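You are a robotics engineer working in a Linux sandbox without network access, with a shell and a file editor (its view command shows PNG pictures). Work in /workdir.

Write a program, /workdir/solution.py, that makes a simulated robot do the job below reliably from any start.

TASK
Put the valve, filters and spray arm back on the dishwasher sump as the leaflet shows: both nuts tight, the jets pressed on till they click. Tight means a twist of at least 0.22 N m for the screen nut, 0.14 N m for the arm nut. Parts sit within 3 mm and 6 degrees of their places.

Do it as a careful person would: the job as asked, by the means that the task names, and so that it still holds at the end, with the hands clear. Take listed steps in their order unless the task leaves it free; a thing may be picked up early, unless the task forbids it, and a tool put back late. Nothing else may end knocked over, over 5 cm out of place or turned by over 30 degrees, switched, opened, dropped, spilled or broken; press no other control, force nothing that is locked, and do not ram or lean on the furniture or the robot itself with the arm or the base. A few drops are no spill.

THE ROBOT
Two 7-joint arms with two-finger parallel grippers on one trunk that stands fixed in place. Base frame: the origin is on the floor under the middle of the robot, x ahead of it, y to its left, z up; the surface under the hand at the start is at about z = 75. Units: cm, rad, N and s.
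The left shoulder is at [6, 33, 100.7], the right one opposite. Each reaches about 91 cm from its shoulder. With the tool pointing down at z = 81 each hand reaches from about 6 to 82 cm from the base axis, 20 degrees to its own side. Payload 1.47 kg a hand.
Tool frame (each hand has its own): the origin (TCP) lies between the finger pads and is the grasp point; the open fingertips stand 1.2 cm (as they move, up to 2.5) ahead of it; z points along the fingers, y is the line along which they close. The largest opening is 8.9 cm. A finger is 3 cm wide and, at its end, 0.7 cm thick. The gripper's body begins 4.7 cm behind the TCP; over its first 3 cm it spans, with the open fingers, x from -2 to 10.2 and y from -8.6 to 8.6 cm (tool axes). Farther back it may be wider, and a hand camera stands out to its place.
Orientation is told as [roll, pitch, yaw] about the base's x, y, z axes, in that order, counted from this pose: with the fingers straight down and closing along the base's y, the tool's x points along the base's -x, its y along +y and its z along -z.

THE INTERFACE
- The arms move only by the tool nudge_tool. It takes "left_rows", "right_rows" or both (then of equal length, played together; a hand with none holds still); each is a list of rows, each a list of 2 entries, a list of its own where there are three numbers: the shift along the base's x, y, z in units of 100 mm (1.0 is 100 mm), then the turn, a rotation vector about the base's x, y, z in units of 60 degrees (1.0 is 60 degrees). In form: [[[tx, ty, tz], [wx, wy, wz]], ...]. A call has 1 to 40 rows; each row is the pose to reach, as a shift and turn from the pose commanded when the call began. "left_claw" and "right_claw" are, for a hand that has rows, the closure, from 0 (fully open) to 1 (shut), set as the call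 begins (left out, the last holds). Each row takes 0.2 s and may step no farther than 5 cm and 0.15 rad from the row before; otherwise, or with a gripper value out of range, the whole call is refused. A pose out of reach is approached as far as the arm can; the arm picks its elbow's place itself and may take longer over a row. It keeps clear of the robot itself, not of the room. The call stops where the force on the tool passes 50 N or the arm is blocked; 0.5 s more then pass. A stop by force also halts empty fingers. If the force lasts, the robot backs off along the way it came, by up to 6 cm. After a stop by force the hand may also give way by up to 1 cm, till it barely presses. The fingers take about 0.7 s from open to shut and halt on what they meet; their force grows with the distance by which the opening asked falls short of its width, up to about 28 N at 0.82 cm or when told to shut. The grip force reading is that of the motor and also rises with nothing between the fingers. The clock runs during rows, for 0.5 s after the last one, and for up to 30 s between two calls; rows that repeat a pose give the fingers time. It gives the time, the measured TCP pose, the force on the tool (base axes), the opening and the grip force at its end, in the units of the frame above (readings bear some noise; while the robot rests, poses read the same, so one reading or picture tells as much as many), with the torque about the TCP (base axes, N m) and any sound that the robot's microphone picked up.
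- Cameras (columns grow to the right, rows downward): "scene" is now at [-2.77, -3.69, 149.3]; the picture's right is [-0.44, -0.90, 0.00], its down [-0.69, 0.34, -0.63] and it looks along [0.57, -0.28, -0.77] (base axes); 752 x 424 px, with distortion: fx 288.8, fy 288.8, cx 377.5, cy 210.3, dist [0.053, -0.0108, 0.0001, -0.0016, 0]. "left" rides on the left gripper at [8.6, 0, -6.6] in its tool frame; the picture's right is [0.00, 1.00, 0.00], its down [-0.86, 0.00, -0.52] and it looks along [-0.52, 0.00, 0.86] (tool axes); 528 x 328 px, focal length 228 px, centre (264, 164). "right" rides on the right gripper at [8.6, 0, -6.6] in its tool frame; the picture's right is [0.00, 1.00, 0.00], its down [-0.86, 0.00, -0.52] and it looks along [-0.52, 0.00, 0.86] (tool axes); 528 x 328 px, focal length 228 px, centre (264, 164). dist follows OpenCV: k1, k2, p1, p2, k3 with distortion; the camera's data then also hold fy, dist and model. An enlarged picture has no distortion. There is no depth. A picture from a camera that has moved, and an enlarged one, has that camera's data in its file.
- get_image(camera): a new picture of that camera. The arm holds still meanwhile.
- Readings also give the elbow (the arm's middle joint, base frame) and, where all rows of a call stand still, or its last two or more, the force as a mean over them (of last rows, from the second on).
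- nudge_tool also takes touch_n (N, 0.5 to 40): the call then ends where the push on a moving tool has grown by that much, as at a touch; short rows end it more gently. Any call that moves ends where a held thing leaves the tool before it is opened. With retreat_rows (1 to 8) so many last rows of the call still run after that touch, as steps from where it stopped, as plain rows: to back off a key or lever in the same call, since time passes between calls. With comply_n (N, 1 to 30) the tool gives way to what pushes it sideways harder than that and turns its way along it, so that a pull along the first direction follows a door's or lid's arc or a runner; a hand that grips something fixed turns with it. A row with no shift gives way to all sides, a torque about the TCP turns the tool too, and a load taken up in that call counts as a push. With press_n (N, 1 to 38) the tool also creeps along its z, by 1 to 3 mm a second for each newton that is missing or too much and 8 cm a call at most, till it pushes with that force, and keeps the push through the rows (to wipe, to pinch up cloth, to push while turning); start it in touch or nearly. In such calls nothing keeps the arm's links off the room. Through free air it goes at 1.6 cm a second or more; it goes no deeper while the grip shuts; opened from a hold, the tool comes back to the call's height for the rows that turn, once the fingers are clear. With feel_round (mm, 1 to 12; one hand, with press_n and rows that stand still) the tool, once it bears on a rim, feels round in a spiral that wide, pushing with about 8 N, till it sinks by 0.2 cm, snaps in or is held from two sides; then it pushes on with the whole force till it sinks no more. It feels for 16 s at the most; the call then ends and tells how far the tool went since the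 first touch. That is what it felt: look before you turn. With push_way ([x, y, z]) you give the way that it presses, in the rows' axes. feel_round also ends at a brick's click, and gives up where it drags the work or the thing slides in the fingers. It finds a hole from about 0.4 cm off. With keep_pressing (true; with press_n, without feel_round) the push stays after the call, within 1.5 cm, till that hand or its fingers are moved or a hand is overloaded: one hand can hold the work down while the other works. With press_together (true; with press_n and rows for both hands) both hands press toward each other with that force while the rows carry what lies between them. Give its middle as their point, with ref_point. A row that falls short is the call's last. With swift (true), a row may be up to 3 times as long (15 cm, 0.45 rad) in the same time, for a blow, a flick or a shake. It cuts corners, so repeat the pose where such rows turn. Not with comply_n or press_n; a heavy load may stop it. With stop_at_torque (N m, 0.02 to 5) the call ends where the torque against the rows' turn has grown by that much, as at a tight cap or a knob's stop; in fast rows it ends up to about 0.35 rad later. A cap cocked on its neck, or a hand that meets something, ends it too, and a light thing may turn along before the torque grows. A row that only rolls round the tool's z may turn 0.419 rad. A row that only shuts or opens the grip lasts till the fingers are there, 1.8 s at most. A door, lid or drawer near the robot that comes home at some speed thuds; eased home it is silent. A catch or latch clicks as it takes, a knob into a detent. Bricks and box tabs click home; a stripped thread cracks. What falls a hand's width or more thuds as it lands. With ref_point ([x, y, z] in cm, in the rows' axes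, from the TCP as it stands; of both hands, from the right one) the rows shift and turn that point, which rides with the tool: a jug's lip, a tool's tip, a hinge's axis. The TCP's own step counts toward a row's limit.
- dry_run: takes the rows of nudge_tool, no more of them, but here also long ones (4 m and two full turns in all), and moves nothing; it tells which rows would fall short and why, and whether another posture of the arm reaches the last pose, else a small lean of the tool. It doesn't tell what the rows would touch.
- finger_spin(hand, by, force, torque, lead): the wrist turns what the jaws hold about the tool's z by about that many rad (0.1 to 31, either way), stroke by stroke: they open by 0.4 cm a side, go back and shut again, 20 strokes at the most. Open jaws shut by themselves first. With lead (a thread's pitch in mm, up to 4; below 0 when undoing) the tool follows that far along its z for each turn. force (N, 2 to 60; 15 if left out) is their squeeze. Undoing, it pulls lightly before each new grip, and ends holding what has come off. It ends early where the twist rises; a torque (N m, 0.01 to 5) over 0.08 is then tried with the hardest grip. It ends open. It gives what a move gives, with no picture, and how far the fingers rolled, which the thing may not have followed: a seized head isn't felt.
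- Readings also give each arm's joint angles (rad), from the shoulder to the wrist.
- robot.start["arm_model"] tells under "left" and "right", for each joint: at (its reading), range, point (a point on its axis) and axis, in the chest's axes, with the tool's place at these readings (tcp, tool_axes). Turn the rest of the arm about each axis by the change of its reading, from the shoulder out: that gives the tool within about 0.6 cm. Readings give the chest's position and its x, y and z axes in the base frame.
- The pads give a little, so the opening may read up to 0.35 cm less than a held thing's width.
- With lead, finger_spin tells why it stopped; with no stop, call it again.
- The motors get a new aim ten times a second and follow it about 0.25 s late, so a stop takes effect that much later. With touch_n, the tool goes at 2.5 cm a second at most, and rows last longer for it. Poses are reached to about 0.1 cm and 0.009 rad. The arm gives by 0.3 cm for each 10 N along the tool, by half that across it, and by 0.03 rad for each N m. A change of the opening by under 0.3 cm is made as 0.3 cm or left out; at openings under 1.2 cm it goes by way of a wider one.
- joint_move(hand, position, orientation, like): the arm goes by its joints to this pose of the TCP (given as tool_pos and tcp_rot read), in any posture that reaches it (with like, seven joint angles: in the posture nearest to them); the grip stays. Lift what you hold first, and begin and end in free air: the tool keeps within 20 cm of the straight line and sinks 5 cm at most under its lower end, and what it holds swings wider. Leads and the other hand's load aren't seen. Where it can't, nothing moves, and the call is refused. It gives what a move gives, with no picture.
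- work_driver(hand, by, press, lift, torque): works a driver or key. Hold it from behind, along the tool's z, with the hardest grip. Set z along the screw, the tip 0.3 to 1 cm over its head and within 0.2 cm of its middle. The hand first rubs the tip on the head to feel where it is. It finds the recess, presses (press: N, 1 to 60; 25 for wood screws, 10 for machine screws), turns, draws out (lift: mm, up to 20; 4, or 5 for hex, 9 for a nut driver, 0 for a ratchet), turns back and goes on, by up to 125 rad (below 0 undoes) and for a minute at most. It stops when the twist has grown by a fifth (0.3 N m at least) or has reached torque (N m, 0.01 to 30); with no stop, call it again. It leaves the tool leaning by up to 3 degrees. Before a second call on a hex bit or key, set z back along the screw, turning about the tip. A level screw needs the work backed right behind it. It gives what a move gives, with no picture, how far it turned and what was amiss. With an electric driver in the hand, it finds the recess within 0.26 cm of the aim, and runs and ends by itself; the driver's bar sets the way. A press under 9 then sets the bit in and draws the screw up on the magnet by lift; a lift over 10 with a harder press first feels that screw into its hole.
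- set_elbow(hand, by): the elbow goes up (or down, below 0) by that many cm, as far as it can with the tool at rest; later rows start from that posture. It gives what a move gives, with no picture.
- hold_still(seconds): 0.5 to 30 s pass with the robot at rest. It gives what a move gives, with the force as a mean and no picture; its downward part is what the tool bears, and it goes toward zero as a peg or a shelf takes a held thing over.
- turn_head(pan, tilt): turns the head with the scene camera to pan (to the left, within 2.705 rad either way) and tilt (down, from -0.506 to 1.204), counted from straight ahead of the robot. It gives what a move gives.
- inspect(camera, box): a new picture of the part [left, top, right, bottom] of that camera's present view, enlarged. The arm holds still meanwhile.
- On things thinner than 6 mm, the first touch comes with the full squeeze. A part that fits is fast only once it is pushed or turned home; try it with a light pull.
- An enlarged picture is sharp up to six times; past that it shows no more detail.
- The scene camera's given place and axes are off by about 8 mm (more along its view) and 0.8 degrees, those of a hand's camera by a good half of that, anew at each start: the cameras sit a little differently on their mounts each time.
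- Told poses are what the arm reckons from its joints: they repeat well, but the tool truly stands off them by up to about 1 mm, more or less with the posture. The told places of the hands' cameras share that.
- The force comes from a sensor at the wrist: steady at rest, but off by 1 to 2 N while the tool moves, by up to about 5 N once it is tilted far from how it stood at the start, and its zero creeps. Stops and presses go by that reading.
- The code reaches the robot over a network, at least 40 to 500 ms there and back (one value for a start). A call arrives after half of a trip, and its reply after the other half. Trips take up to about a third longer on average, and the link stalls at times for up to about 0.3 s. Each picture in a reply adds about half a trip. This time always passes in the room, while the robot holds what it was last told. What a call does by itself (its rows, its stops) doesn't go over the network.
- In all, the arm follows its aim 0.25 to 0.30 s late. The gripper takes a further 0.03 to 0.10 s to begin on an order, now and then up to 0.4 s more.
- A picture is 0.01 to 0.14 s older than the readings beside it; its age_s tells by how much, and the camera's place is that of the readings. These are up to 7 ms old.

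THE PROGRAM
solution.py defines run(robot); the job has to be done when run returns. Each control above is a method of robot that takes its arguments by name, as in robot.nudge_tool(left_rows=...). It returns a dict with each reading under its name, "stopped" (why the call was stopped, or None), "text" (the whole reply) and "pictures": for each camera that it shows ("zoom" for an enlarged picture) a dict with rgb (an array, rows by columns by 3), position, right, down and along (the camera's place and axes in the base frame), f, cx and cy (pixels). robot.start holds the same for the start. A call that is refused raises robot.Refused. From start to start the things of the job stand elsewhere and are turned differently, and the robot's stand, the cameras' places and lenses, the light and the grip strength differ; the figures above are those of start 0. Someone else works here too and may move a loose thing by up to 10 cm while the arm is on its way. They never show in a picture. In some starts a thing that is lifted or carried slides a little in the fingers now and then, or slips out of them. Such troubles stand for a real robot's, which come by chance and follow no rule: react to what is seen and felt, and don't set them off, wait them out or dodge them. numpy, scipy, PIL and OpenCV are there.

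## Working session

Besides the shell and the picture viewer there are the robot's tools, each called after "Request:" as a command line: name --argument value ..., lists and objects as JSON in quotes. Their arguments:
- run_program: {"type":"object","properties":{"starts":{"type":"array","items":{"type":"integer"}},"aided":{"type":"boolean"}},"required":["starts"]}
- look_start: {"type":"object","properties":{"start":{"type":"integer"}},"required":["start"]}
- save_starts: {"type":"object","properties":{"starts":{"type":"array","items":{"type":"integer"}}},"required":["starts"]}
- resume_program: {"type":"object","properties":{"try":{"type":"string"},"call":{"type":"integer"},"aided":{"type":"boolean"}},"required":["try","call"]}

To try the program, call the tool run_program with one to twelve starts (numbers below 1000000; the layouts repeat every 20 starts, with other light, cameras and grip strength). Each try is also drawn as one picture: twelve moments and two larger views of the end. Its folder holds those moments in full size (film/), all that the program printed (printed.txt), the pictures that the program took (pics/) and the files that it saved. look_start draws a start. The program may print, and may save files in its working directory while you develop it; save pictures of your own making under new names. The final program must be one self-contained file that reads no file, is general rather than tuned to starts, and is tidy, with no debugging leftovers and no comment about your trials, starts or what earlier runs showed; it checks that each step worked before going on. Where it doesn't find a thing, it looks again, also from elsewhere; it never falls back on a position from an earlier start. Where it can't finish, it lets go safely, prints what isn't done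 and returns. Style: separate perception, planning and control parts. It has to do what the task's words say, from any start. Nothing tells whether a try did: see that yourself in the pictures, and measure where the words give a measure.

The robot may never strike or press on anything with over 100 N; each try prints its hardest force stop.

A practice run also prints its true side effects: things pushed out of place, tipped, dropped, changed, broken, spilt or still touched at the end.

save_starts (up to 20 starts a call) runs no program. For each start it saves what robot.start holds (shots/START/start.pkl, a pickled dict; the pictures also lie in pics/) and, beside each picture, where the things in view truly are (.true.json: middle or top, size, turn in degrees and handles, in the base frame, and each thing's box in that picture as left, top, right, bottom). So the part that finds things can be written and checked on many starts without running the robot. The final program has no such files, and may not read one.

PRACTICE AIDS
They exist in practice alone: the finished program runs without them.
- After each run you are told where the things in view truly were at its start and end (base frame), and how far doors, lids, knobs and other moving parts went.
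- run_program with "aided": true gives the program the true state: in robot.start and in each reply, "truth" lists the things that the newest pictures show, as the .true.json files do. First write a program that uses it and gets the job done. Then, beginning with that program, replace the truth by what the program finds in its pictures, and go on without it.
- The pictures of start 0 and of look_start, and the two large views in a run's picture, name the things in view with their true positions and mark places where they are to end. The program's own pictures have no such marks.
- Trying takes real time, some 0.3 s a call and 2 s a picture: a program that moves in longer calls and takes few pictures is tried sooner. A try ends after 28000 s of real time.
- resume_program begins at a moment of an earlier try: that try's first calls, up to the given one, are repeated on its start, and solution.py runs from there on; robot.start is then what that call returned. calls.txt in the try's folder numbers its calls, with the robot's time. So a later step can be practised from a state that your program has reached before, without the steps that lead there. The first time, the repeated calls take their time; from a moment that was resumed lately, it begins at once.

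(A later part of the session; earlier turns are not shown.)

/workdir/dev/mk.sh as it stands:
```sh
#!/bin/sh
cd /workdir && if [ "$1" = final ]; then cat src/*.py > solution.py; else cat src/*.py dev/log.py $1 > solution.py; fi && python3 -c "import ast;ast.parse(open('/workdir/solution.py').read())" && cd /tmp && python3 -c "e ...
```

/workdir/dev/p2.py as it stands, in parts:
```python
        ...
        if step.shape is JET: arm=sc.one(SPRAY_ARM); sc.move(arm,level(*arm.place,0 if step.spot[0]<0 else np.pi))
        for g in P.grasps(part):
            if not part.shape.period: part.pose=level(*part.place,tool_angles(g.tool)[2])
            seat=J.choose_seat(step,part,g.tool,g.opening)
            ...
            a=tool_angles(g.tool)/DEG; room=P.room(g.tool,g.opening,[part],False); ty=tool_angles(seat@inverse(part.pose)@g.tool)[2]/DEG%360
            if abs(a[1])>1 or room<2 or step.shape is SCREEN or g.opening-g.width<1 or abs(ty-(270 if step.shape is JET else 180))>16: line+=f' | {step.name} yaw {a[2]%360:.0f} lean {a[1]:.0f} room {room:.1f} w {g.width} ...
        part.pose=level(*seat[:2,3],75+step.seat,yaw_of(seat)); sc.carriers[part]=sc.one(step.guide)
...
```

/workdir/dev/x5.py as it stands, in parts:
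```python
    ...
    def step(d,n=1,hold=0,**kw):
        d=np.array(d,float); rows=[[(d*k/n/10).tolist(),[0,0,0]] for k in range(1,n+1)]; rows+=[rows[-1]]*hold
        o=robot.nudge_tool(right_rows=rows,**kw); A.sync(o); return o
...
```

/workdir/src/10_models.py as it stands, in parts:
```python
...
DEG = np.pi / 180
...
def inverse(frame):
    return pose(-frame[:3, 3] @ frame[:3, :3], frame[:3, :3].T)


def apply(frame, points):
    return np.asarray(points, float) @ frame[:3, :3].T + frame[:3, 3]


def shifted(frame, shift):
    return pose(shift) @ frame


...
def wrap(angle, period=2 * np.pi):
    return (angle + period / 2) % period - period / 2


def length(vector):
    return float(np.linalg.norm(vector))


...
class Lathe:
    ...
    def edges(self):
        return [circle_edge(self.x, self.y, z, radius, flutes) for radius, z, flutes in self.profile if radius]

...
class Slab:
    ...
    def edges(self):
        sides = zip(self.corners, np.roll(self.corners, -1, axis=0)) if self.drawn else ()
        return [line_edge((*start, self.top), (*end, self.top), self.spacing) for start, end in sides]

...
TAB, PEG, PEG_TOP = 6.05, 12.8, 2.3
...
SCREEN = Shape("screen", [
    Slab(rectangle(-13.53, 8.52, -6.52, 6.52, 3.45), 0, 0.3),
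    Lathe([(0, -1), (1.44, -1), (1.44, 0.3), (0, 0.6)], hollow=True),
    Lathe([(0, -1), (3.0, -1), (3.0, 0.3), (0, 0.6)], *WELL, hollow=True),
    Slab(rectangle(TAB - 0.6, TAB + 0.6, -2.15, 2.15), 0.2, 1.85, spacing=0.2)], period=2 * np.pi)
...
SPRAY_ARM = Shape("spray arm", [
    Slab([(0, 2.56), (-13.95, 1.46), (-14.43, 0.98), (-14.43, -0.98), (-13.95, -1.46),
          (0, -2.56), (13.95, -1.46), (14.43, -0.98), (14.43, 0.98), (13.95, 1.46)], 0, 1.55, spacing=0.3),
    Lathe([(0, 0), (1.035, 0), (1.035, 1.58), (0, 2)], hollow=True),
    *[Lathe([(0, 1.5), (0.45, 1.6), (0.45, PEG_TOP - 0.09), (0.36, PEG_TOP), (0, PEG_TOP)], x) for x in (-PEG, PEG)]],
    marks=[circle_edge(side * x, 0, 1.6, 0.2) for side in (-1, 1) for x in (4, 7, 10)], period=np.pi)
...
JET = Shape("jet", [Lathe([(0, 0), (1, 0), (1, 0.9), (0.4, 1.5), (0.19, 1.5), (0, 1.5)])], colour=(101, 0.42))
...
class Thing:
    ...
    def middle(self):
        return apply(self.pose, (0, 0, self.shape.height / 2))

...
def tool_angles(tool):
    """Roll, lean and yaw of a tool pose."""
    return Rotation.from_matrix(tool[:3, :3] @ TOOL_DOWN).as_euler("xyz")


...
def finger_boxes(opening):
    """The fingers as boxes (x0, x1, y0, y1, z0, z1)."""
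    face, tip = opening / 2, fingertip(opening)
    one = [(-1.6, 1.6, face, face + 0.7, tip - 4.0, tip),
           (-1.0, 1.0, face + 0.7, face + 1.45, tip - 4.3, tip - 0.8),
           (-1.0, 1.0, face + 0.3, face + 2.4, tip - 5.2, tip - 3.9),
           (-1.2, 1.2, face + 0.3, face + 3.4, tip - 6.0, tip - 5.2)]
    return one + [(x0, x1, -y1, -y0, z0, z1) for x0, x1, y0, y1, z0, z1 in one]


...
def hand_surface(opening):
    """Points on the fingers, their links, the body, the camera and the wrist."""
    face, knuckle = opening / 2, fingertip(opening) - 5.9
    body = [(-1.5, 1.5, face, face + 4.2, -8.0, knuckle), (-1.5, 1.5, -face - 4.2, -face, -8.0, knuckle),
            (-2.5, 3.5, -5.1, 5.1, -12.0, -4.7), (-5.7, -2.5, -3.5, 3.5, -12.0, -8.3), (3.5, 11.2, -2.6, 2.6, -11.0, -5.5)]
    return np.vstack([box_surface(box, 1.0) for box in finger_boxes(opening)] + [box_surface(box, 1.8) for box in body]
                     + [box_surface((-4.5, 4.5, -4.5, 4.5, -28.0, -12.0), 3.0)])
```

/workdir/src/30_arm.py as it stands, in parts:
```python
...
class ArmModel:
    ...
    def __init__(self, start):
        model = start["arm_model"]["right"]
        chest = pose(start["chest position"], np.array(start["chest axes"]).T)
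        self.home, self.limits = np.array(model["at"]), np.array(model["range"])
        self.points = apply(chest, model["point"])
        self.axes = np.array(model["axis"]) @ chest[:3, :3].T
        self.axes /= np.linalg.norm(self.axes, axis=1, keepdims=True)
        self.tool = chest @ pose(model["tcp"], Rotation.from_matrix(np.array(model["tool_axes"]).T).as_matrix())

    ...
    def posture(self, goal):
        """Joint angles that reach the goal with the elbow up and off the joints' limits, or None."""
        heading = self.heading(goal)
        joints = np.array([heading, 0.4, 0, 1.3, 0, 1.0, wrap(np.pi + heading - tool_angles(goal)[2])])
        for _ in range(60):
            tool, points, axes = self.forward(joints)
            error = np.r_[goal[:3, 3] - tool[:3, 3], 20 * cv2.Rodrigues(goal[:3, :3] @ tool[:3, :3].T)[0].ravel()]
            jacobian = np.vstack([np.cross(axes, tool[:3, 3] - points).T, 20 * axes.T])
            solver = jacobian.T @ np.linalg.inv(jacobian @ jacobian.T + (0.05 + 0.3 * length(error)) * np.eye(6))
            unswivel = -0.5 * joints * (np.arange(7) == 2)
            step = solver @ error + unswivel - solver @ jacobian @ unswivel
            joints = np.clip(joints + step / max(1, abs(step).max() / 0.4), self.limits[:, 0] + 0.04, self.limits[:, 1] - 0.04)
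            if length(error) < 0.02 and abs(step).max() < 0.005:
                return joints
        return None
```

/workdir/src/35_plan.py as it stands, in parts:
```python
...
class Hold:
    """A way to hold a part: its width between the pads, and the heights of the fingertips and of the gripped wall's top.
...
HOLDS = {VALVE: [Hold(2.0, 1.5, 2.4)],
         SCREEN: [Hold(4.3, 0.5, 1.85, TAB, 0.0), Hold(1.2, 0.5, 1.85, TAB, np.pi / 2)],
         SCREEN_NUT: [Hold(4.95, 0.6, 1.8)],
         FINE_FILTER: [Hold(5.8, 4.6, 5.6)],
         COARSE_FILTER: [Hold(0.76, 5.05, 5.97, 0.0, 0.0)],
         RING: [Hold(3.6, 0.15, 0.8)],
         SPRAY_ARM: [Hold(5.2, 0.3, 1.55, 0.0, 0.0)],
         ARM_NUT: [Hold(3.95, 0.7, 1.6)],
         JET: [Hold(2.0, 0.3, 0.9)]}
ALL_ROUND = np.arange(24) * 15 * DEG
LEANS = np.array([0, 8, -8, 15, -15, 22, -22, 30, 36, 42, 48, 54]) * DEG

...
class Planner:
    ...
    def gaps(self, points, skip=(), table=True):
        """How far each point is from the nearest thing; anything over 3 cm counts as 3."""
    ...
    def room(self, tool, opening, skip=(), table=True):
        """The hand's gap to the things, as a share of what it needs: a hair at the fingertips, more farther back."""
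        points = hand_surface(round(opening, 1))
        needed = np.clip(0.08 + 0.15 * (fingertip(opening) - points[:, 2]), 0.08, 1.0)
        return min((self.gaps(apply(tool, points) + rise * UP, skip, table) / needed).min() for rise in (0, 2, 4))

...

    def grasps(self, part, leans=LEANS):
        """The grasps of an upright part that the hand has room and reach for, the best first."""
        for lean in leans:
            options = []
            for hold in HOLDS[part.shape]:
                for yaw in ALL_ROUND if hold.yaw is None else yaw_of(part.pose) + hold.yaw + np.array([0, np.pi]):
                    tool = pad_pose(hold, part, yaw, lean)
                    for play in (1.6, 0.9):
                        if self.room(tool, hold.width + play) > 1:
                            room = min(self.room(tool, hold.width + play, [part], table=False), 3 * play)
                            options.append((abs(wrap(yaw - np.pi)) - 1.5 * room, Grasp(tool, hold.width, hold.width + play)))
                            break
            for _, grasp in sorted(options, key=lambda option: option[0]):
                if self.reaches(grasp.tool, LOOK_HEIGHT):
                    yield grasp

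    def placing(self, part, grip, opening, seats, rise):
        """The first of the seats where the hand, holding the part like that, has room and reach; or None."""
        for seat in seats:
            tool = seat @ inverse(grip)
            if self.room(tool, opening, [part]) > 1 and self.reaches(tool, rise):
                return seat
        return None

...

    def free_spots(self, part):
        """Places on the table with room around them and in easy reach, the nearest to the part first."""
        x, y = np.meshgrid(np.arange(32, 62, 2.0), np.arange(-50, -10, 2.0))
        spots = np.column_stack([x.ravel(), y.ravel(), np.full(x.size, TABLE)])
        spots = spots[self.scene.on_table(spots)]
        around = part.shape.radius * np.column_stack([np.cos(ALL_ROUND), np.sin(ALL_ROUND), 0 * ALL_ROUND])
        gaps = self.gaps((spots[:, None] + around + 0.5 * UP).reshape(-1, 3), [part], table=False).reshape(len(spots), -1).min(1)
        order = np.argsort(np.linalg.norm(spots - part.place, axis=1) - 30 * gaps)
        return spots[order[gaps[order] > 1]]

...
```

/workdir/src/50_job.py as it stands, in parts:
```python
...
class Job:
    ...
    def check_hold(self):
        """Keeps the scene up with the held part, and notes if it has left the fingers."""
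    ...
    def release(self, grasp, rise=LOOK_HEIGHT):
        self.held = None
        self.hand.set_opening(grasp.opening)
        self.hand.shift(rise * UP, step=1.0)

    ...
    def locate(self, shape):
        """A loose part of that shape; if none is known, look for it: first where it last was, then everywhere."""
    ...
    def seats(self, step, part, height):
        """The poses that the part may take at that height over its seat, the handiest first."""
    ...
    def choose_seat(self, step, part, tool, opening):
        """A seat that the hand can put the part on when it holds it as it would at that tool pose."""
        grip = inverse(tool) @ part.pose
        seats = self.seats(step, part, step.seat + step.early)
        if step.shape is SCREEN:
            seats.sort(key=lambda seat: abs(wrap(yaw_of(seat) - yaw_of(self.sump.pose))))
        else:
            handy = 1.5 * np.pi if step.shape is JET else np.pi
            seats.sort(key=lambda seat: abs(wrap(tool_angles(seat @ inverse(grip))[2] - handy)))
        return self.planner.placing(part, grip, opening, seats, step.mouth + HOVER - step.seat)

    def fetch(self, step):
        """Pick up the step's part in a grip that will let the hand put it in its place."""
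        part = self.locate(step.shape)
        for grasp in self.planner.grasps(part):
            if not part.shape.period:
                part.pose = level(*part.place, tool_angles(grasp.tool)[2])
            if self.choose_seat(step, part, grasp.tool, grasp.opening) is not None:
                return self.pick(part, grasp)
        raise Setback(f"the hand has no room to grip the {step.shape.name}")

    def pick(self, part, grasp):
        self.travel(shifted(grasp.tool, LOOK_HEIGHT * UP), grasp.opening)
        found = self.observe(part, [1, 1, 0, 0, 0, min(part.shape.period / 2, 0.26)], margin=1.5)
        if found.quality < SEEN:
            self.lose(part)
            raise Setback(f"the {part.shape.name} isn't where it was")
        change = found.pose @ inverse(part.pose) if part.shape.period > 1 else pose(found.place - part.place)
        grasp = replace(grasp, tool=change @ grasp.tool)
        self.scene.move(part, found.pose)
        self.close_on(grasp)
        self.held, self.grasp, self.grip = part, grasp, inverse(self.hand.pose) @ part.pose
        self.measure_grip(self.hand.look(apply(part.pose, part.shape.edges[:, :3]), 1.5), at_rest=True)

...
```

View /workdir/pics/a.png

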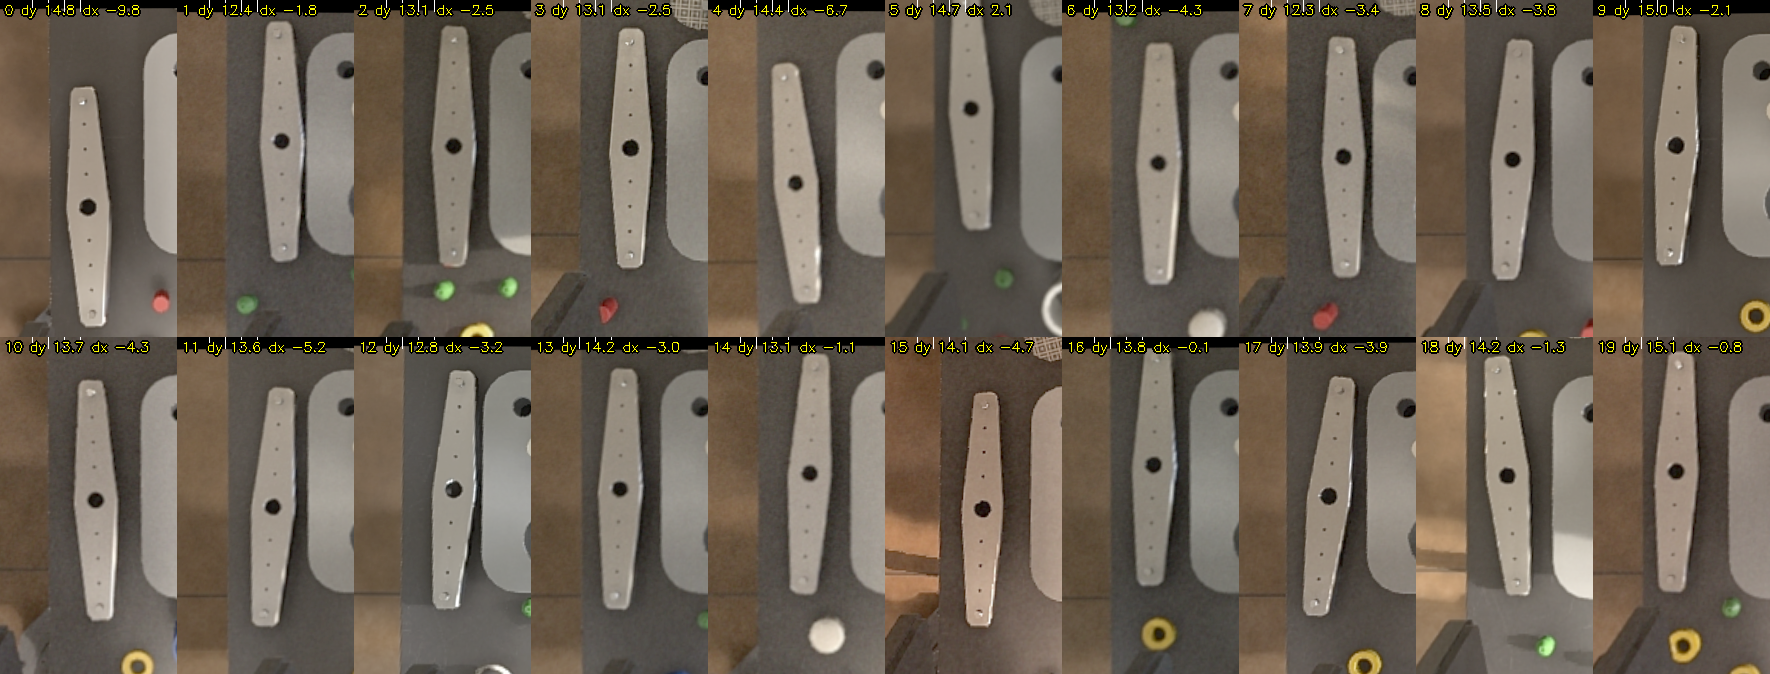

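```bash
cd /workdir && python3 - <<'EOF'
p='src/10_models.py'; s=open(p).read()
old=s[s.index("    one = [(-1.6, 1.6"):s.index("    return one + [")]
new='''    one = [(-1.6, 1.6, face, face + 0.7, tip - 4.0, tip), (-1.0, 1.0, face + 0.7, face + 1.45, tip - 4.3, tip - 0.8)]
    one += [(-1.1, 1.1, face + 0.3, face + back - 2.4, tip - back - 0.6, tip - back) for back in (4.3, 4.8, 5.3, 5.8)]
'''
s=s.replace(old,new)
s=s.replace("(-2.5, 3.5, -5.1, 5.1, -12.0, -4.7), (-5.7","(-2.0, 3.5, -5.1, 5.1, -12.0, -4.7), (-5.7")
open(p,'w').write(s)

p='src/35_plan.py'; s=open(p).read()
s=s.replace("Hold(5.2, 0.3, 1.55, 0.0, 0.0)","Hold(5.2, 0.65, 1.55, 0.0, 0.0)")
s=s.replace('''ALL_ROUND = np''','''END_HOLDS = [Hold(*size, side * PEG, yaw) for side in (-1, 1) for *size, yaw in ((3.35, 0.5, 1.55, 0.0), (0.9, 1.75, 2.3, np.pi / 2))]
ALL_ROUND = np''')
s=s.replace("LEANS = np.array([0, 8, -8, 15, -15, 22, -22, 30, 36, 42, 48, 54]) * DEG","LEANS = np.r_[0, 8, -8, 15, -15, -22, 20:60:2.5] * DEG")
s=s.replace("np.clip(0.08 + 0.15 * (","np.clip(0.08 + 0.08 * (")
s=s.replace("def grasps(self, part, leans=LEANS):","def grasps(self, part, leans=LEANS, holds=None):").replace("for hold in HOLDS[part.shape]:","for hold in holds or HOLDS[part.shape]:")
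s=s.replace('''    def free_spots(''','''    def making_room(self, part):
        """For a spray arm that lies too near to something: a grasp of one end, and a shift that frees its hub; or None."""
        place, outline = part.pose, apply(part.pose, part.shape.edges[:, :3])
        shifts = [reach * way * place[:3, axis] for axis, reaches in ((1, np.arange(1.0, 4.1, 0.5)), (0, (4, 8, 12)))
                  for reach in reaches for way in (-1, 1)]
        for grasp in self.grasps(part, holds=END_HOLDS):
            for shift in shifts:
                shares = np.linspace(0.25, 1, 4)[:, None]
                if self.gaps(np.vstack([outline + way for way in shares * shift]), [part], table=False).min() < 0.5:
                    continue
                part.pose = shifted(place, shift * (1 - 0.5 / length(shift)))
                freed = next(self.grasps(part, leans=[0.0]), None) is not None
                part.pose = place
                if freed and all(self.room(shifted(grasp.tool, way), grasp.opening, [part]) > 1 for way in shares * shift):
                    return grasp, shift
        return None

    def free_spots(''')
open(p,'w').write(s)

p='src/50_job.py'; s=open(p).read()
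old=s[s.index("        if step.shape is SCREEN:\n            seats.sort"):s.index("        return self.planner.placing(")]
new='''        handy = 1.5 * np.pi if step.shape is JET else np.pi
        seats.sort(key=lambda seat: abs(wrap(tool_angles(seat @ inverse(grip))[2] - handy)))
'''
s=s.replace(old,new)
s=s.replace('''        part = self.locate(step.shape)
        for grasp in''','''        part = self.locate(step.shape)
        if part.shape is SPRAY_ARM and not next(self.planner.grasps(part, leans=[0.0]), None):
            self.make_room(part)
        for grasp in''')
s=s.replace('''    def pick(self, part, grasp):
''','''    def make_room(self, part):
        """Drag the part over the table to where the fingers fit around its middle."""
        if plan := self.planner.making_room(part):
            grasp, shift = plan
            self.pick(part, grasp)
            self.hand.shift(shift, step=0.4, touch_n=8.0)
            self.check_hold()
            self.release(grasp)

    def pick(self, part, grasp):
''')
open(p,'w').write(s)
p='dev/p2.py'; s=open(p).read()
s=s.replace("        for g in P.grasps(part):\n","""        if step.shape is SPRAY_ARM and not next(P.grasps(part,leans=[0.]),None):
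            r=P.making_room(part)
            if r: line+=f' | drag w{r[0].width} {(tool_angles(r[0].tool)/DEG).round()[1:]} {r[1][:2].round(1)}'; part.pose=shifted(part.pose,r[1])
        for g in P.grasps(part):
""").replace("room<2 or","room<1.5 or")
open(p,'w').write(s)
EOF
export OMP_NUM_THREADS=1
(timeout 570 python3 dev/p2.py 0 1 2 3 4 5 6 7 8 9 > /tmp/a.txt 2>&1 & sleep 1; timeout 570 python3 dev/p2.py 10 11 12 13 14 15 16 17 18 19 > /tmp/b.txt 2>&1; wait); cat /tmp/a.txt /tmp/b.txt
```

```text
 0 | screen yaw 156 lean 22 room 2.9 w 4.3 play 1.6 seat 180 tool 180 t-90(w4.3) t-90(w4.3) | spray arm yaw 182 lean 0 room 1.3 w 5.2 play 1.6 seat 180 tool 180 5
 1 | screen yaw 188 lean 15 room 2.9 w 4.3 play 1.6 seat 180 tool 180 t-180(w4.3) | drag w0.9 [  0. -89.] [-0.   2.5] | spray arm yaw 181 lean 0 room 1.3 w 5.2 play 1.6 seat 180 tool 180 | first jet yaw 330 lean -8 room 1.4 w 2.0 play 1.6 seat -90 tool 270 6
 2 | screen yaw 195 lean 27 room 2.2 w 1.2 play 1.6 seat 90 tool 180 t-90(w4.3) | drag w0.9 [  0. -90.] [0. 2.] | spray arm yaw 180 lean 0 room 1.3 w 5.2 play 1.6 seat 180 tool 180 5
 3 | screen yaw 175 lean 8 room 3.0 w 4.3 play 1.6 seat 180 tool 180 t-90(w4.3) t-90(w4.3) | drag w0.9 [  0. -90.] [0. 2.] | spray arm yaw 180 lean 0 room 1.3 w 5.2 play 1.6 seat 180 tool 180 3
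 4 | screen yaw 212 lean 25 room 3.0 w 4.3 play 1.6 seat 180 tool 180 t-180(w4.3) | drag w3.35 [   0. -175.] [-0.1  1. ] | spray arm yaw 185 lean 0 room 1.4 w 5.2 play 1.6 seat 180 tool 180 4
 5 | screen yaw 186 lean 15 room 3.0 w 1.2 play 1.6 seat 90 tool 180 t-90(w4.3) | spray arm yaw 183 lean 0 room 1.1 w 5.2 play 1.6 seat 180 tool 180 3
 6 | screen yaw 191 lean 38 room 1.7 w 1.2 play 1.6 seat 90 tool 180 t-90(w4.3) | drag w3.35 [  0. 180.] [0. 2.] | spray arm yaw 180 lean 0 room 1.3 w 5.2 play 1.6 seat 180 tool 180 | first jet yaw 180 lean 25 room 3.0 w 2.0 play 1.6 seat -90 tool 270 17
 7 | screen yaw 6 lean -22 room 2.5 w 1.2 play 1.6 seat 105 tool 195 t-105(w4.3) | drag w0.9 [ 0. 91.] [-0.1  3. ] | spray arm yaw 181 lean 0 room 1.4 w 5.2 play 1.6 seat 180 tool 180 3
 8 | screen yaw 125 lean 15 room 3.0 w 1.2 play 1.6 seat -90 tool 180 t90(w4.3) | drag w3.35 [  0. 176.] [0.1 1.5] | spray arm yaw 176 lean 0 room 1.3 w 5.2 play 1.6 seat 180 tool 180 3
 9 | screen yaw 183 lean 40 room 1.6 w 1.2 play 1.6 seat 90 tool 180 t-90(w4.3) | spray arm yaw 177 lean 0 room 1.3 w 5.2 play 1.6 seat 180 tool 180 | upper ring yaw 150 lean 8 room 1.0 w 3.6 play 1.6 seat 180 tool 180 7
10 | screen yaw 163 lean 22 room 3.0 w 1.2 play 1.6 seat -90 tool 180 t90(w4.3) | drag w3.35 [   0. -178.] [-0.1  1.5] | spray arm yaw 182 lean 0 room 1.3 w 5.2 play 1.6 seat 180 tool 180 4
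11 | screen yaw 159 lean 25 room 2.4 w 4.3 play 1.6 seat 180 tool 180 t-180(w4.3) | drag w3.35 [  0. 176.] [0.1 1.5] | spray arm yaw 176 lean 0 room 1.3 w 5.2 play 1.6 seat 180 tool 180 | second jet yaw 345 lean -15 room 1.7 w 2.0 play 1.6 seat -90 tool 270 6
12 | screen yaw 166 lean 37 room 3.0 w 1.2 play 1.6 seat -90 tool 180 t90(w4.3) | drag w3.35 [  0. 177.] [0.1 2.5] | spray arm yaw 177 lean 0 room 1.3 w 5.2 play 1.6 seat 180 tool 180 | second jet yaw 330 lean -8 room 1.5 w 2.0 play 1.6 seat -90 tool 270 7
13 | screen yaw 186 lean 35 room 1.8 w 1.2 play 1.6 seat 90 tool 180 t-90(w4.3) | drag w3.35 [  0. 178.] [0. 1.] | spray arm yaw 178 lean 0 room 1.3 w 5.2 play 1.6 seat 180 tool 180 | first jet yaw 195 lean 8 room 1.0 w 2.0 play 1.6 seat -90 tool 270 6
14 | screen yaw 184 lean 45 room 3.0 w 1.2 play 1.6 seat 90 tool 180 t-90(w4.3) | drag w0.9 [  0. -93.] [0.1 2. ] | spray arm yaw 177 lean 0 room 1.3 w 5.2 play 1.6 seat 180 tool 180 6
15 | screen yaw 195 lean 35 room 3.0 w 1.2 play 1.6 seat -90 tool 180 t90(w4.3) | drag w3.35 [  0. 179.] [0. 1.] | spray arm yaw 179 lean 0 room 1.3 w 5.2 play 1.6 seat 180 tool 180 | upper ring yaw 270 lean 8 room 3.0 w 3.6 play 1.6 seat 180 tool 180 | second jet yaw 180 lean 0 room 1.2 w 2.0 play 1.6 seat -90 tool 270 6
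16 | screen yaw 204 lean 33 room 1.4 w 1.2 play 1.6 seat 90 tool 180 t-90(w4.3) | drag w0.9 [  0. -92.] [0.1 1.5] | spray arm yaw 178 lean 0 room 1.3 w 5.2 play 1.6 seat 180 tool 180 4
17 | screen yaw 167 lean 33 room 2.1 w 1.2 play 1.6 seat -90 tool 180 t90(w4.3) | screen nut yaw 15 lean 0 room 1.5 w 4.95 play 1.6 seat -60 tool 184 | drag w3.35 [  0. 173.] [0.2 1.5] | spray arm yaw 173 lean 0 room 1.4 w 5.2 play 1.6 seat 180 tool 180 4
18 | screen yaw 187 lean 27 room 3.0 w 1.2 play 1.6 seat -90 tool 180 t90(w4.3) | drag w0.9 [ 0. 95.] [-0.1  1. ] | spray arm yaw 185 lean 0 room 1.3 w 5.2 play 1.6 seat 0 tool 180 5
19 | screen yaw 183 lean 27 room 3.0 w 1.2 play 1.6 seat 90 tool 180 t-90(w4.3) | spray arm yaw 178 lean 0 room 1.3 w 5.2 play 1.6 seat 180 tool 180 5
```

```bash
cd /workdir && python3 - <<'EOF'
p='src/30_arm.py'; s=open(p).read()
s=s.replace('''        self.home, self.limits = np.array(model["at"]), np.array(model["range"])
''','''        self.home = np.array(model["at"])
        self.limits = np.array(model["range"]) + np.outer([0.04] * 6 + [0.4], (1, -1))
''').replace("self.limits[:, 0] + 0.04, self.limits[:, 1] - 0.04)","*self.limits.T)")
open(p,'w').write(s)
EOF
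dev/mk.sh
```

```text
ok
```

Request:
run_program --starts '[5,1]' --aided true

```text
start 5: the program ran to its end; ended at 527 s after 175 calls; force stops 0; side effects: wu coarse is still touched; picture: runs/026_start5/film.png
truly, at the start (base frame, cm): check valve middle [37.5, -18.4, 76.3], turned -58.0 degrees; filter screen middle [84.4, -32.8, 75.9], turned -84.0 degrees; fine filter middle [44.4, -27.7, 77.8], turned 112.0 degrees; coarse filter middle [33.9, -24.4, 78.0], turned 159.0 degrees; thrust ring middle [36.4, -36.2, 75.4], turned -120.0 degrees; spray arm middle [66.6, -15.4, 76.1], turned -177.0 degrees; thrust ring middle [23.2, -10.5, 75.4], turned -38.0 degrees; screen nut middle [38.8, -54.2, 75.9], turned 24.0 degrees; arm nut middle [50.2, -46.8, 76.0], turned -95.0 degrees; spray jet middle [39.9, -13.1, 75.7], turned -92.0 degrees; spray jet middle [45.8, -19.1, 75.7], turned -43.0 degrees; dishwasher leaflet middle [68.0, -61.9, 88.3], turned 178.0 degrees; dishwasher sump middle [62.0, -32.2, 81.4], turned -180.0 degrees
truly, at the end (base frame, cm): check valve middle [70.0, -26.8, 79.9], turned -80.0 degrees; filter screen middle [62.1, -29.9, 82.1], turned -180.0 degrees; fine filter middle [55.7, -30.0, 79.4], turned 106.0 degrees; coarse filter middle [34.0, -24.4, 102.6], turned 161.0 degrees; thrust ring middle [36.4, -36.2, 75.4], turned -120.0 degrees; spray arm middle [66.6, -15.4, 76.1], turned -177.0 degrees; thrust ring middle [23.2, -10.5, 75.4], turned -38.0 degrees; screen nut middle [64.5, -29.9, 82.4], turned -6.0 degrees; arm nut middle [50.2, -46.8, 76.0], turned -95.0 degrees; spray jet middle [39.9, -13.1, 75.7], turned -92.0 degrees; spray jet middle [45.8, -19.1, 75.7], turned -43.0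 degrees; dishwasher sump middle [62.0, -32.1, 81.4], turned -180.0 degrees
fine filter: the fine filter slipped out of the fingers
fine filter: the fine filter slipped out of the fingers
coarse filter: the hand has no room to put in the coarse filter
coarse filter: the hand has no room to put in the coarse filter
coarse filter: the hand has no room to put in the coarse filter
coarse filter: the hand has no room to put in the coarse filter
coarse filter: the hand has no room to put in the coarse filter
coarse filter: the hand has no room to put in the coarse filter
coarse filter: the hand has no room to put in the coarse filter
coarse filter: the hand has no room to put in the coarse filter
Not done: coarse filter, lower ring, spray arm, upper ring, arm nut, first jet, second jet, last check

start 1: the program ran to its end; ended at 1299 s after 615 calls; force stops 0; side effects: wu screen is still touched; picture: runs/026_start1/film.png
truly, at the start (base frame, cm): check valve middle [40.1, -16.3, 76.3], turned 35.0 degrees; filter screen middle [93.0, -28.8, 75.9], turned 8.0 degrees; fine filter middle [50.0, -33.6, 77.8], turned -179.0 degrees; coarse filter middle [38.2, -26.9, 78.0], turned -86.0 degrees; thrust ring middle [45.2, -26.5, 75.4], turned 143.0 degrees; spray arm middle [67.7, -12.7, 76.1], turned -179.0 degrees; thrust ring middle [39.6, -42.2, 75.4], turned -122.0 degrees; screen nut middle [45.5, -54.4, 75.9], turned 135.0 degrees; arm nut middle [34.2, -10.7, 76.0], turned -85.0 degrees; spray jet middle [51.5, -22.0, 75.7], turned 126.0 degrees; spray jet middle [47.7, -8.1, 75.7], turned 162.0 degrees; dishwasher leaflet middle [75.1, -50.2, 88.3], turned -174.0 degrees; dishwasher sump middle [67.0, -27.2, 81.4], turned -180.0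 degrees
truly, at the end (base frame, cm): check valve middle [74.9, -21.8, 79.9], turned 35.0 degrees; filter screen middle [73.7, -24.9, 104.0], turned 0.0 degrees; fine filter middle [50.0, -33.6, 77.8], turned -179.0 degrees; coarse filter middle [38.2, -26.9, 78.0], turned -86.0 degrees; thrust ring middle [45.2, -26.5, 75.4], turned 143.0 degrees; spray arm middle [67.7, -12.7, 76.1], turned -179.0 degrees; thrust ring middle [39.6, -42.2, 75.4], turned -122.0 degrees; screen nut middle [45.5, -54.4, 75.9], turned 135.0 degrees; arm nut middle [34.2, -10.7, 76.0], turned -85.0 degrees; spray jet middle [51.5, -22.0, 75.7], turned 126.0 degrees; spray jet middle [47.7, -8.1, 75.7], turned 162.0 degrees; dishwasher sump middle [67.0, -27.1, 81.4], turned 180.0 degrees; dishwasher leaflet middle [75.1, -50.2, 88.3], turned -174.0 degrees
screen: the screen doesn't go in
screen: the screen doesn't go in
screen: the screen doesn't go in
screen: the screen doesn't go in
screen: the screen doesn't go in
screen: the screen doesn't go in
screen: the screen doesn't go in
screen: the screen doesn't go in
Not done: screen, screen nut, fine filter, coarse filter, lower ring, spray arm, upper ring, arm nut, first jet, second jet, last check
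```

```bash
cd /workdir && sed -n '16,200p' runs/026_start5/log.txt | grep -v "take coarse\|no room" | cut -c1-210
```

```text
[84] take valve
[84] pick valve
[119]   fit001 pick valve q 0.78 d [-0.    0.04  0.  ] at [ 37.67 -18.39  75.  ] yaw -165.0 tilt 0.0
[119] close_on
[125]      sink -> 0.07 [ 37.71 -18.37  79.07] [  -0.    0. -165.] F [-0.2  0.3  0.3] w 3.56
[127]      close_on -> None [ 37.64 -18.36  79.06] [  -0.    0. -165.] F [-0.3 -0.1  0.8] w 1.96
[127]   fit002 grip valve q 0.63 d [-0.07 -0.03 -0.06] at [ 37.59 -18.42  74.94] yaw -165.0 tilt 0.0
[127] put_in valve
[127]         truth check valve [ 70.1 -26.8  86.9] -73.0 0
[133]   fit003 grip valve q 0.67 d [-0.23  0.04 -0.19] at [ 70.06 -26.82  85.45] yaw -179.7 tilt 0.2
[133]   fit004 grip valve q 0.67 d [-0.24  0.04 -0.2 ] at [ 70.05 -26.82  85.44] yaw -179.7 tilt 0.2
[133]   fit005 hover sump q 0.64 d [-0.03  0.    0.  ] at [ 64.65 -30.02  75.05] yaw 0.0 tilt 0.0
[133]         truth check valve [ 70.2 -26.8  83.1] -73.0 0
[138]         truth check valve [ 70.2 -26.8  82.3] -73.0 0
[141]      through [ 70.35 -26.83  85.07] F [-0.7 -0.2  0.6] w 1.96 ['stopped in row 11 (right hand): TOUCH']
[141]      sink -> 1.02 [ 70.35 -26.83  85.07] [ -0.  -0. 180.] F [-0.7 -0.2  0.6] w 1.96
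[142]   fit006 grip valve q 0.67 d [ 0.03  0.01 -0.01] at [ 70.21 -26.83  85.69] yaw 179.8 tilt 0.3
[142]   fit007 grip valve q 0.67 d [ 0.03  0.01 -0.01] at [ 70.21 -26.83  85.68] yaw 179.8 tilt 0.4
[142]   fit008 hover sump q 0.63 d [-0.03  0.01  0.  ] at [ 64.65 -30.01  75.05] yaw 0.0 tilt 0.0
[150]      through [ 70.31 -26.82  85.05] F [-1.   0.   0.5] w 1.96 ['stopped in row 12 (right hand): TOUCH']
[150]      sink -> 0.97 [ 70.31 -26.82  85.05] [  -1.    0. -180.] F [-1.   0.   0.5] w 1.96
[152]   fit009 grip valve q 0.68 d [ 0.02 -0.05 -0.02] at [ 70.19 -26.87  85.67] yaw 179.8 tilt 0.4
[152]   fit010 grip valve q 0.68 d [ 0.01 -0.04 -0.03] at [ 70.18 -26.87  85.66] yaw 179.8 tilt 0.5
[152]   fit011 hover sump q 0.62 d [-0. -0.  0.] at [ 64.68 -30.02  75.05] yaw 0.0 tilt 0.0
[157]         truth check valve [ 70.4 -26.8  82.5] -73.0 1
[160]      through [ 70.58 -26.79  85.27] F [-0.2 -0.3  1. ] w 1.96 ['stopped in row 11 (right hand): TOUCH']
[160]      sink -> 1.18 [ 70.58 -26.79  85.27] [  0.  -0. 180.] F [-0.2 -0.3  1. ] w 1.96
[161]   fit012 grip valve q 0.64 d [-0.01  0.03 -0.  ] at [ 70.07 -26.73  85.63] yaw -179.8 tilt 0.5
[161]   fit013 grip valve q 0.64 d [-0.01  0.03  0.  ] at [ 70.07 -26.73  85.63] yaw -179.8 tilt 0.5
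[161]   fit014 hover sump q 0.61 d [-0.03  0.01  0.  ] at [ 64.66 -30.01  75.05] yaw 0.0 tilt 0.0
[169]      through [ 70.35 -26.64  85.15] F [-1.5 -0.6  0.6] w 1.96 ['stopped in row 11 (right hand): TOUCH']
[169]      sink -> 1.07 [ 70.35 -26.64  85.15] [   0.   -0. -180.] F [-1.5 -0.6  0.6] w 1.96
[169]         truth check valve [ 70.3 -26.8  87.1] -73.0 0
[171]   fit015 grip valve q 0.66 d [-0.02 -0.    0.02] at [ 70.23 -26.84  85.68] yaw -179.7 tilt 0.1
[171]   fit016 grip valve q 0.66 d [-0.02 -0.    0.01] at [ 70.23 -26.84  85.68] yaw -179.7 tilt 0.1
[171]   fit017 hover sump q 0.63 d [-0.05 -0.01  0.  ] at [ 64.63 -30.03  75.05] yaw 0.0 tilt 0.0
[177]      through [ 70.3  -26.78  85.02] F [-1.2 -0.6  0.6] w 1.93 ['stopped in row 12 (right hand): TOUCH']
[177]      sink -> 0.95 [ 70.3  -26.78  85.02] [ -0.   0. 180.] F [-1.2 -0.6  0.6] w 1.93
[179]   fit018 grip valve q 0.73 d [0.02 0.   0.02] at [ 70.21 -26.75  85.71] yaw -179.7 tilt 0.4
[179]   fit019 grip valve q 0.73 d [0.02 0.   0.02] at [ 70.21 -26.75  85.71] yaw -179.7 tilt 0.4
[179]   fit020 hover sump q 0.57 d [-0.02  0.    0.  ] at [ 64.66 -30.02  75.05] yaw 0.0 tilt 0.0
[183]         truth check valve [ 70.  -26.8  81.3] -78.0 0
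[186]      sink -> 0.03 [ 70.21 -26.8   84.1 ] [  -1.    0. -180.] F [-0.3 -0.3  0.4] w 1.93
[186]         truth check valve [ 70.  -26.8  79.9] -80.0 0
[190]   fit021 confirm valve q 0.76 d [-0.07 -0.07 -0.08] at [ 70.11 -26.89  78.52] yaw -179.7 tilt 0.0
[190] take screen
[190] pick screen
[194]   fit022 pick screen q 0.63 d [-0.04  0.04  0.  ] at [ 84.28 -30.29  75.  ] yaw 96.3 tilt 0.0
[194] close_on
[201]      sink -> 0.01 [ 83.34 -24.26  78.33] [   0.   15. -174.] F [-0.2 -0.2  0.1] w 2.83
[203]      close_on -> None [ 83.34 -24.28  78.33] [   0.   15. -174.] F [-0.8 -0.2  0.3] w 1.2
[203]   fit023 grip screen q 0.66 d [ 0.02 -0.01  0.01] at [ 84.3  -30.3   75.01] yaw 96.2 tilt 0.0
[203] put_in screen
[203]         truth filter screen [ 64.5 -32.6  93.2] -90.0 0
[208]   fit024 grip screen q 0.42 d [-0.03  0.01 -0.07] at [ 64.64 -30.03  92.23] yaw 89.8 tilt 0.7
[208]   fit025 grip screen q 0.31 d [-1.01  0.04 -0.4 ] at [ 63.66 -29.99  91.9 ] yaw 90.1 tilt 4.2
[208]   fit026 hover sump q 0.12 d [0.09 0.02 0.  ] at [ 64.77 -30.    75.05] yaw 0.0 tilt 0.0
[208]         truth filter screen [ 64.5 -32.6  89.3] -90.0 0
[213]         truth filter screen [ 64.6 -32.5  83.4] -89.0 1
[222]         truth filter screen [ 64.6 -32.5  83.1] -89.0 1
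[224]      sink -> 0.0 [ 64.33 -23.96  85.5 ] [   0.   16. -180.] F [-0.1  0.4 -1.4] w 1.2
[224]         truth filter screen [ 64.6 -32.5  82.1] -89.0 0
[227]   fit027 confirm screen q 0.50 d [0.   0.04 0.09] at [ 64.68 -29.99  81.24] yaw 90.9 tilt 0.0
[227] turn_to screen
[230]   fit028 measure_turn sump q 0.51 d [ 0.06 -0.01  0.  ] at [ 64.75 -30.03  75.05] yaw 0.0 tilt 0.0
[230]   fit029 measure_turn screen q 0.49 d [-0.01  0.06  0.  ] at [ 64.67 -29.96  81.15] yaw 90.8 tilt 0.0
[237] close_on
[242]      sink -> -0.05 [ 64.57 -23.99  83.96] [ -0.  -0. -89.] F [-0.4  0.   0.2] w 5.91
[244]      close_on -> None [ 64.56 -23.96  83.97] [ -0.  -0. -89.] F [-0.7  0.1  0.3] w 4.4
[244]         truth filter screen [ 62.1 -30.   82.2] 180.0 0
[256]   fit030 measure_turn sump q 0.51 d [ 0.07 -0.01  0.  ] at [ 64.75 -30.03  75.05] yaw -0.0 tilt 0.0
[256]   fit031 measure_turn screen q 0.60 d [0.1  0.04 0.  ] at [ 64.78 -29.98  81.15] yaw -0.1 tilt 0.0
[256] take screen nut
[256] pick screen nut
[263]   fit032 pick screen nut q 0.79 d [0.02 0.08 0.  ] at [ 38.99 -54.27  75.  ] yaw 8.7 tilt 0.0
[263] close_on
[268]      sink -> 0.0 [ 38.96 -54.25  77.87] [  -0.    0. -150.] F [-0.3  0.5  0. ] w 6.52
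[270]      close_on -> None [ 38.96 -54.25  77.9 ] [  -0.    0. -150.] F [-0.5  0.5  0. ] w 4.96
[270]   fit033 grip screen nut q 0.71 d [0.05 0.   0.08] at [ 39.05 -54.26  75.08] yaw 8.3 tilt 0.0
[270] put_in screen nut
[270]         truth screen nut [ 64.6 -29.9  93.2] 0.0 0
[277]   fit034 grip screen nut q 0.69 d [-0.06  0.02 -0.  ] at [ 64.68 -29.97  92.29] yaw -15.0 tilt 1.6
[277]   fit035 grip screen nut q 0.68 d [-0.06  0.02 -0.01] at [ 64.67 -29.97  92.28] yaw -15.0 tilt 1.8
[277]   fit036 hover sump q 0.46 d [ 0.03 -0.    0.  ] at [ 64.71 -30.02  75.05] yaw 0.0 tilt 0.0
[277]         truth screen nut [ 64.6 -30.   89.3] 0.0 1
[282]         truth screen nut [ 64.6 -30.   83.6] 0.0 1
[291]         truth screen nut [ 64.5 -30.   83. ] -1.0 0
[292]      sink -> 0.05 [ 64.62 -30.    85.01] [  -0.    2. -173.] F [-3.2  0.2  2.4] w 4.96
[296]   fit037 confirm screen nut q 0.57 d [ 0.   -0.01 -0.01] at [ 64.68 -30.03  82.06] yaw -15.9 tilt 0.0
[296] tighten screen nut
[302] close_on
[306]      sink -> -0.01 [ 64.69 -30.02  84.93] [-0.  0. 90.] F [-0.4  0.2  0.1] w 6.55
[308]      close_on -> None [ 64.56 -29.99  84.98] [ 0.  0. 90.] F [-3.3  0.   2. ] w 5.01
[310]      yield_sideways -> None [ 64.55 -29.99  84.98] [-0.  0. 90.] F [-0.2  0.1  1.1] w 5.01
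[316] close_on
[319]      sink -> -0.03 [ 64.55 -30.09  84.91] [   0.    1. -180.] F [-0.3  0.   0.3] w 6.61
[321]      close_on -> None [ 64.55 -30.02  84.98] [  -0.    1. -180.] F [1.6 1.8 0.2] w 5.01
[325]      yield_sideways -> None [ 64.55 -30.02  84.98] [ -0.   1. 180.] F [ 0.4 -2.5  0.2] w 5.01
[354]      <genexpr> [ 64.53 -30.01  84.82] F [-0.3  0.  -0.1] w 7.39 ['fingers rolled: 6.283', 'strokes: 4']
[354]         truth screen nut [ 64.5 -30.   82.6] -1.0 0
[374]      <genexpr> [ 64.54 -29.96  84.67] F [-0.4  0.   0.4] w 7.39 ['fingers rolled: 6.283', 'strokes: 3']
[402]      <genexpr> [ 64.52 -29.97  84.57] F [-0.3  0.   0.6] w 7.39 ['fingers rolled: 6.283', 'strokes: 3']
[424]      <genexpr> [ 64.52 -29.93  84.63] F [-0.1 -0.1  0.2] w 7.39 ['fingers rolled: 0.017', 'strokes: 2', 'stopped: the twist at the wrist rose to the torque asked for']
[429]      swing -> True [ 64.73 -30.06  96.07] [ -0.  10. 180.] F [0.1 0.  0.4] w 6.61
[431]   fit038 tighten screen nut q 0.57 d [-0.02  0.04  0.  ] at [ 64.66 -29.98  81.47] yaw -21.1 tilt 0.0
[431] take fine filter
[431] pick fine filter
[436]   fit039 pick fine filter q 0.69 d [-0.04 -0.01  0.  ] at [ 44.58 -27.73  75.  ] yaw 180.0 tilt 0.0
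[436] close_on
[443]      sink -> -0.02 [ 44.53 -27.76  81.7 ] [   0.   -0. -180.] F [-0.2  0.   0.4] w 7.39
[445]      close_on -> None [ 44.53 -27.77  81.71] [   0.   -0. -180.] F [-0.6  0.   0.4] w 5.71
[445]   fit040 grip fine filter q 0.69 d [ 0.02 -0.07  0.03] at [ 44.6  -27.8   75.03] yaw 180.0 tilt 0.0
[445] put_in fine filter
[445]         truth fine filter [ 46.3 -33.2  77.8] 103.0 0
[448]      through [ 48.27 -28.51  90.16] F [-0.3  0.   0. ] w 0.0 ['stopped in row 6 (right hand): the held thing left the tool']
[448] !! SETBACK the fine filter slipped out of the fingers
[448] take fine filter
[453]   search fine filter 0.63 [ 46.51 -33.22  75.  ] tilt 0
[453] pick fine filter
[458]   fit041 pick fine filter q 0.66 d [-0.01 -0.    0.  ] at [ 46.5  -33.23  75.  ] yaw 180.0 tilt 0.0
[458] close_on
[465]      sink -> -0.03 [ 46.51 -33.22  81.69] [  0.   0. 180.] F [0.1 0.4 0.4] w 7.39
[467]      close_on -> None [ 46.51 -33.23  81.73] [  0.   0. 180.] F [0.4 0.2 0.5] w 5.63
[467]   fit042 grip fine filter q 0.68 d [ 0.04 -0.02  0.04] at [ 46.54 -33.25  75.04] yaw 180.0 tilt 0.0
[467] put_in fine filter
[467]         truth fine filter [ 46.5 -34.8  77.8] 105.0 0
[470]      through [ 48.1  -32.59  90.41] F [0.2 0.  0.1] w 0.0 ['stopped in row 5 (right hand): the held thing left the tool']
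[470] !! SETBACK the fine filter slipped out of the fingers
[470] take fine filter
[475]   search fine filter 0.63 [ 46.66 -34.91  75.  ] tilt 0
[475] pick fine filter
[480]   fit043 pick fine filter q 0.66 d [-0.01  0.06  0.  ] at [ 46.65 -34.85  75.  ] yaw 180.0 tilt 0.0
[480] close_on
[486]      sink -> 0.02 [ 46.73 -34.88  81.74] [   0.    0. -180.] F [0.  0.2 0.7] w 7.36
[488]      close_on -> None [ 46.71 -34.88  81.72] [   0.    0. -180.] F [-0.1  0.1  0.7] w 5.6
[488]   fit044 grip fine filter q 0.67 d [-0.   -0.04  0.05] at [ 46.65 -34.89  75.05] yaw 180.0 tilt 0.0
[488] put_in fine filter
[488]         truth fine filter [ 55.8 -29.9  88.8] 105.0 0
[492]   fit045 grip fine filter q 0.69 d [ 0.1  -0.02  0.04] at [ 56.02 -29.97  86.  ] yaw 180.0 tilt 0.3
[492]   fit046 grip fine filter q 0.69 d [ 0.11 -0.02  0.04] at [ 56.02 -29.97  86.  ] yaw 180.0 tilt 0.3
[492]   fit047 hover screen q 0.53 d [0.07 0.03 0.  ] at [ 64.75 -30.    81.15] yaw -0.0 tilt 0.0
[492]         truth fine filter [ 55.8 -29.9  84.9] 105.0 0
[497]         truth fine filter [ 55.9 -30.   79.9] 105.0 0
[505]      sink -> -0.02 [ 56.14 -29.95  83.78] [   0.   -0. -180.] F [-0.2 -0.3  0.2] w 5.6
[505]         truth fine filter [ 55.7 -30.   79.4] 106.0 0
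[509]   fit048 confirm fine filter q 0.53 d [-0.01 -0.   -0.01] at [ 55.92 -30.02  76.64] yaw 180.0 tilt 0.0
[509] pick coarse filter
[514]   fit049 pick coarse filter q 0.72 d [-0.12  0.06  0.  ] at [ 34.07 -24.4   75.  ] yaw -18.8 tilt 0.0
[514] close_on
[521]      sink -> -0.12 [ 34.05 -24.44  82.41] [  0.  -0. 161.] F [0.  0.3 0.6] w 2.41
[523]      close_on -> None [ 34.05 -24.43  82.42] [  0.  -0. 161.] F [0.1 0.1 0.7] w 0.81
[523]   fit050 grip coarse filter q 0.69 d [ 0.04 -0.01  0.04] at [ 34.11 -24.42  75.04] yaw -19.3 tilt 0.0
[523] put_in coarse filter
[523] put_in coarse filter
[523] put_in coarse filter
[523] put_in coarse filter
[523] put_in coarse filter
[523] put_in coarse filter
[523] put_in coarse filter
[523] put_in coarse filter
[523]         truth coarse filter [ 34.  -24.4 102.6] 161.0 0
[527] end
```

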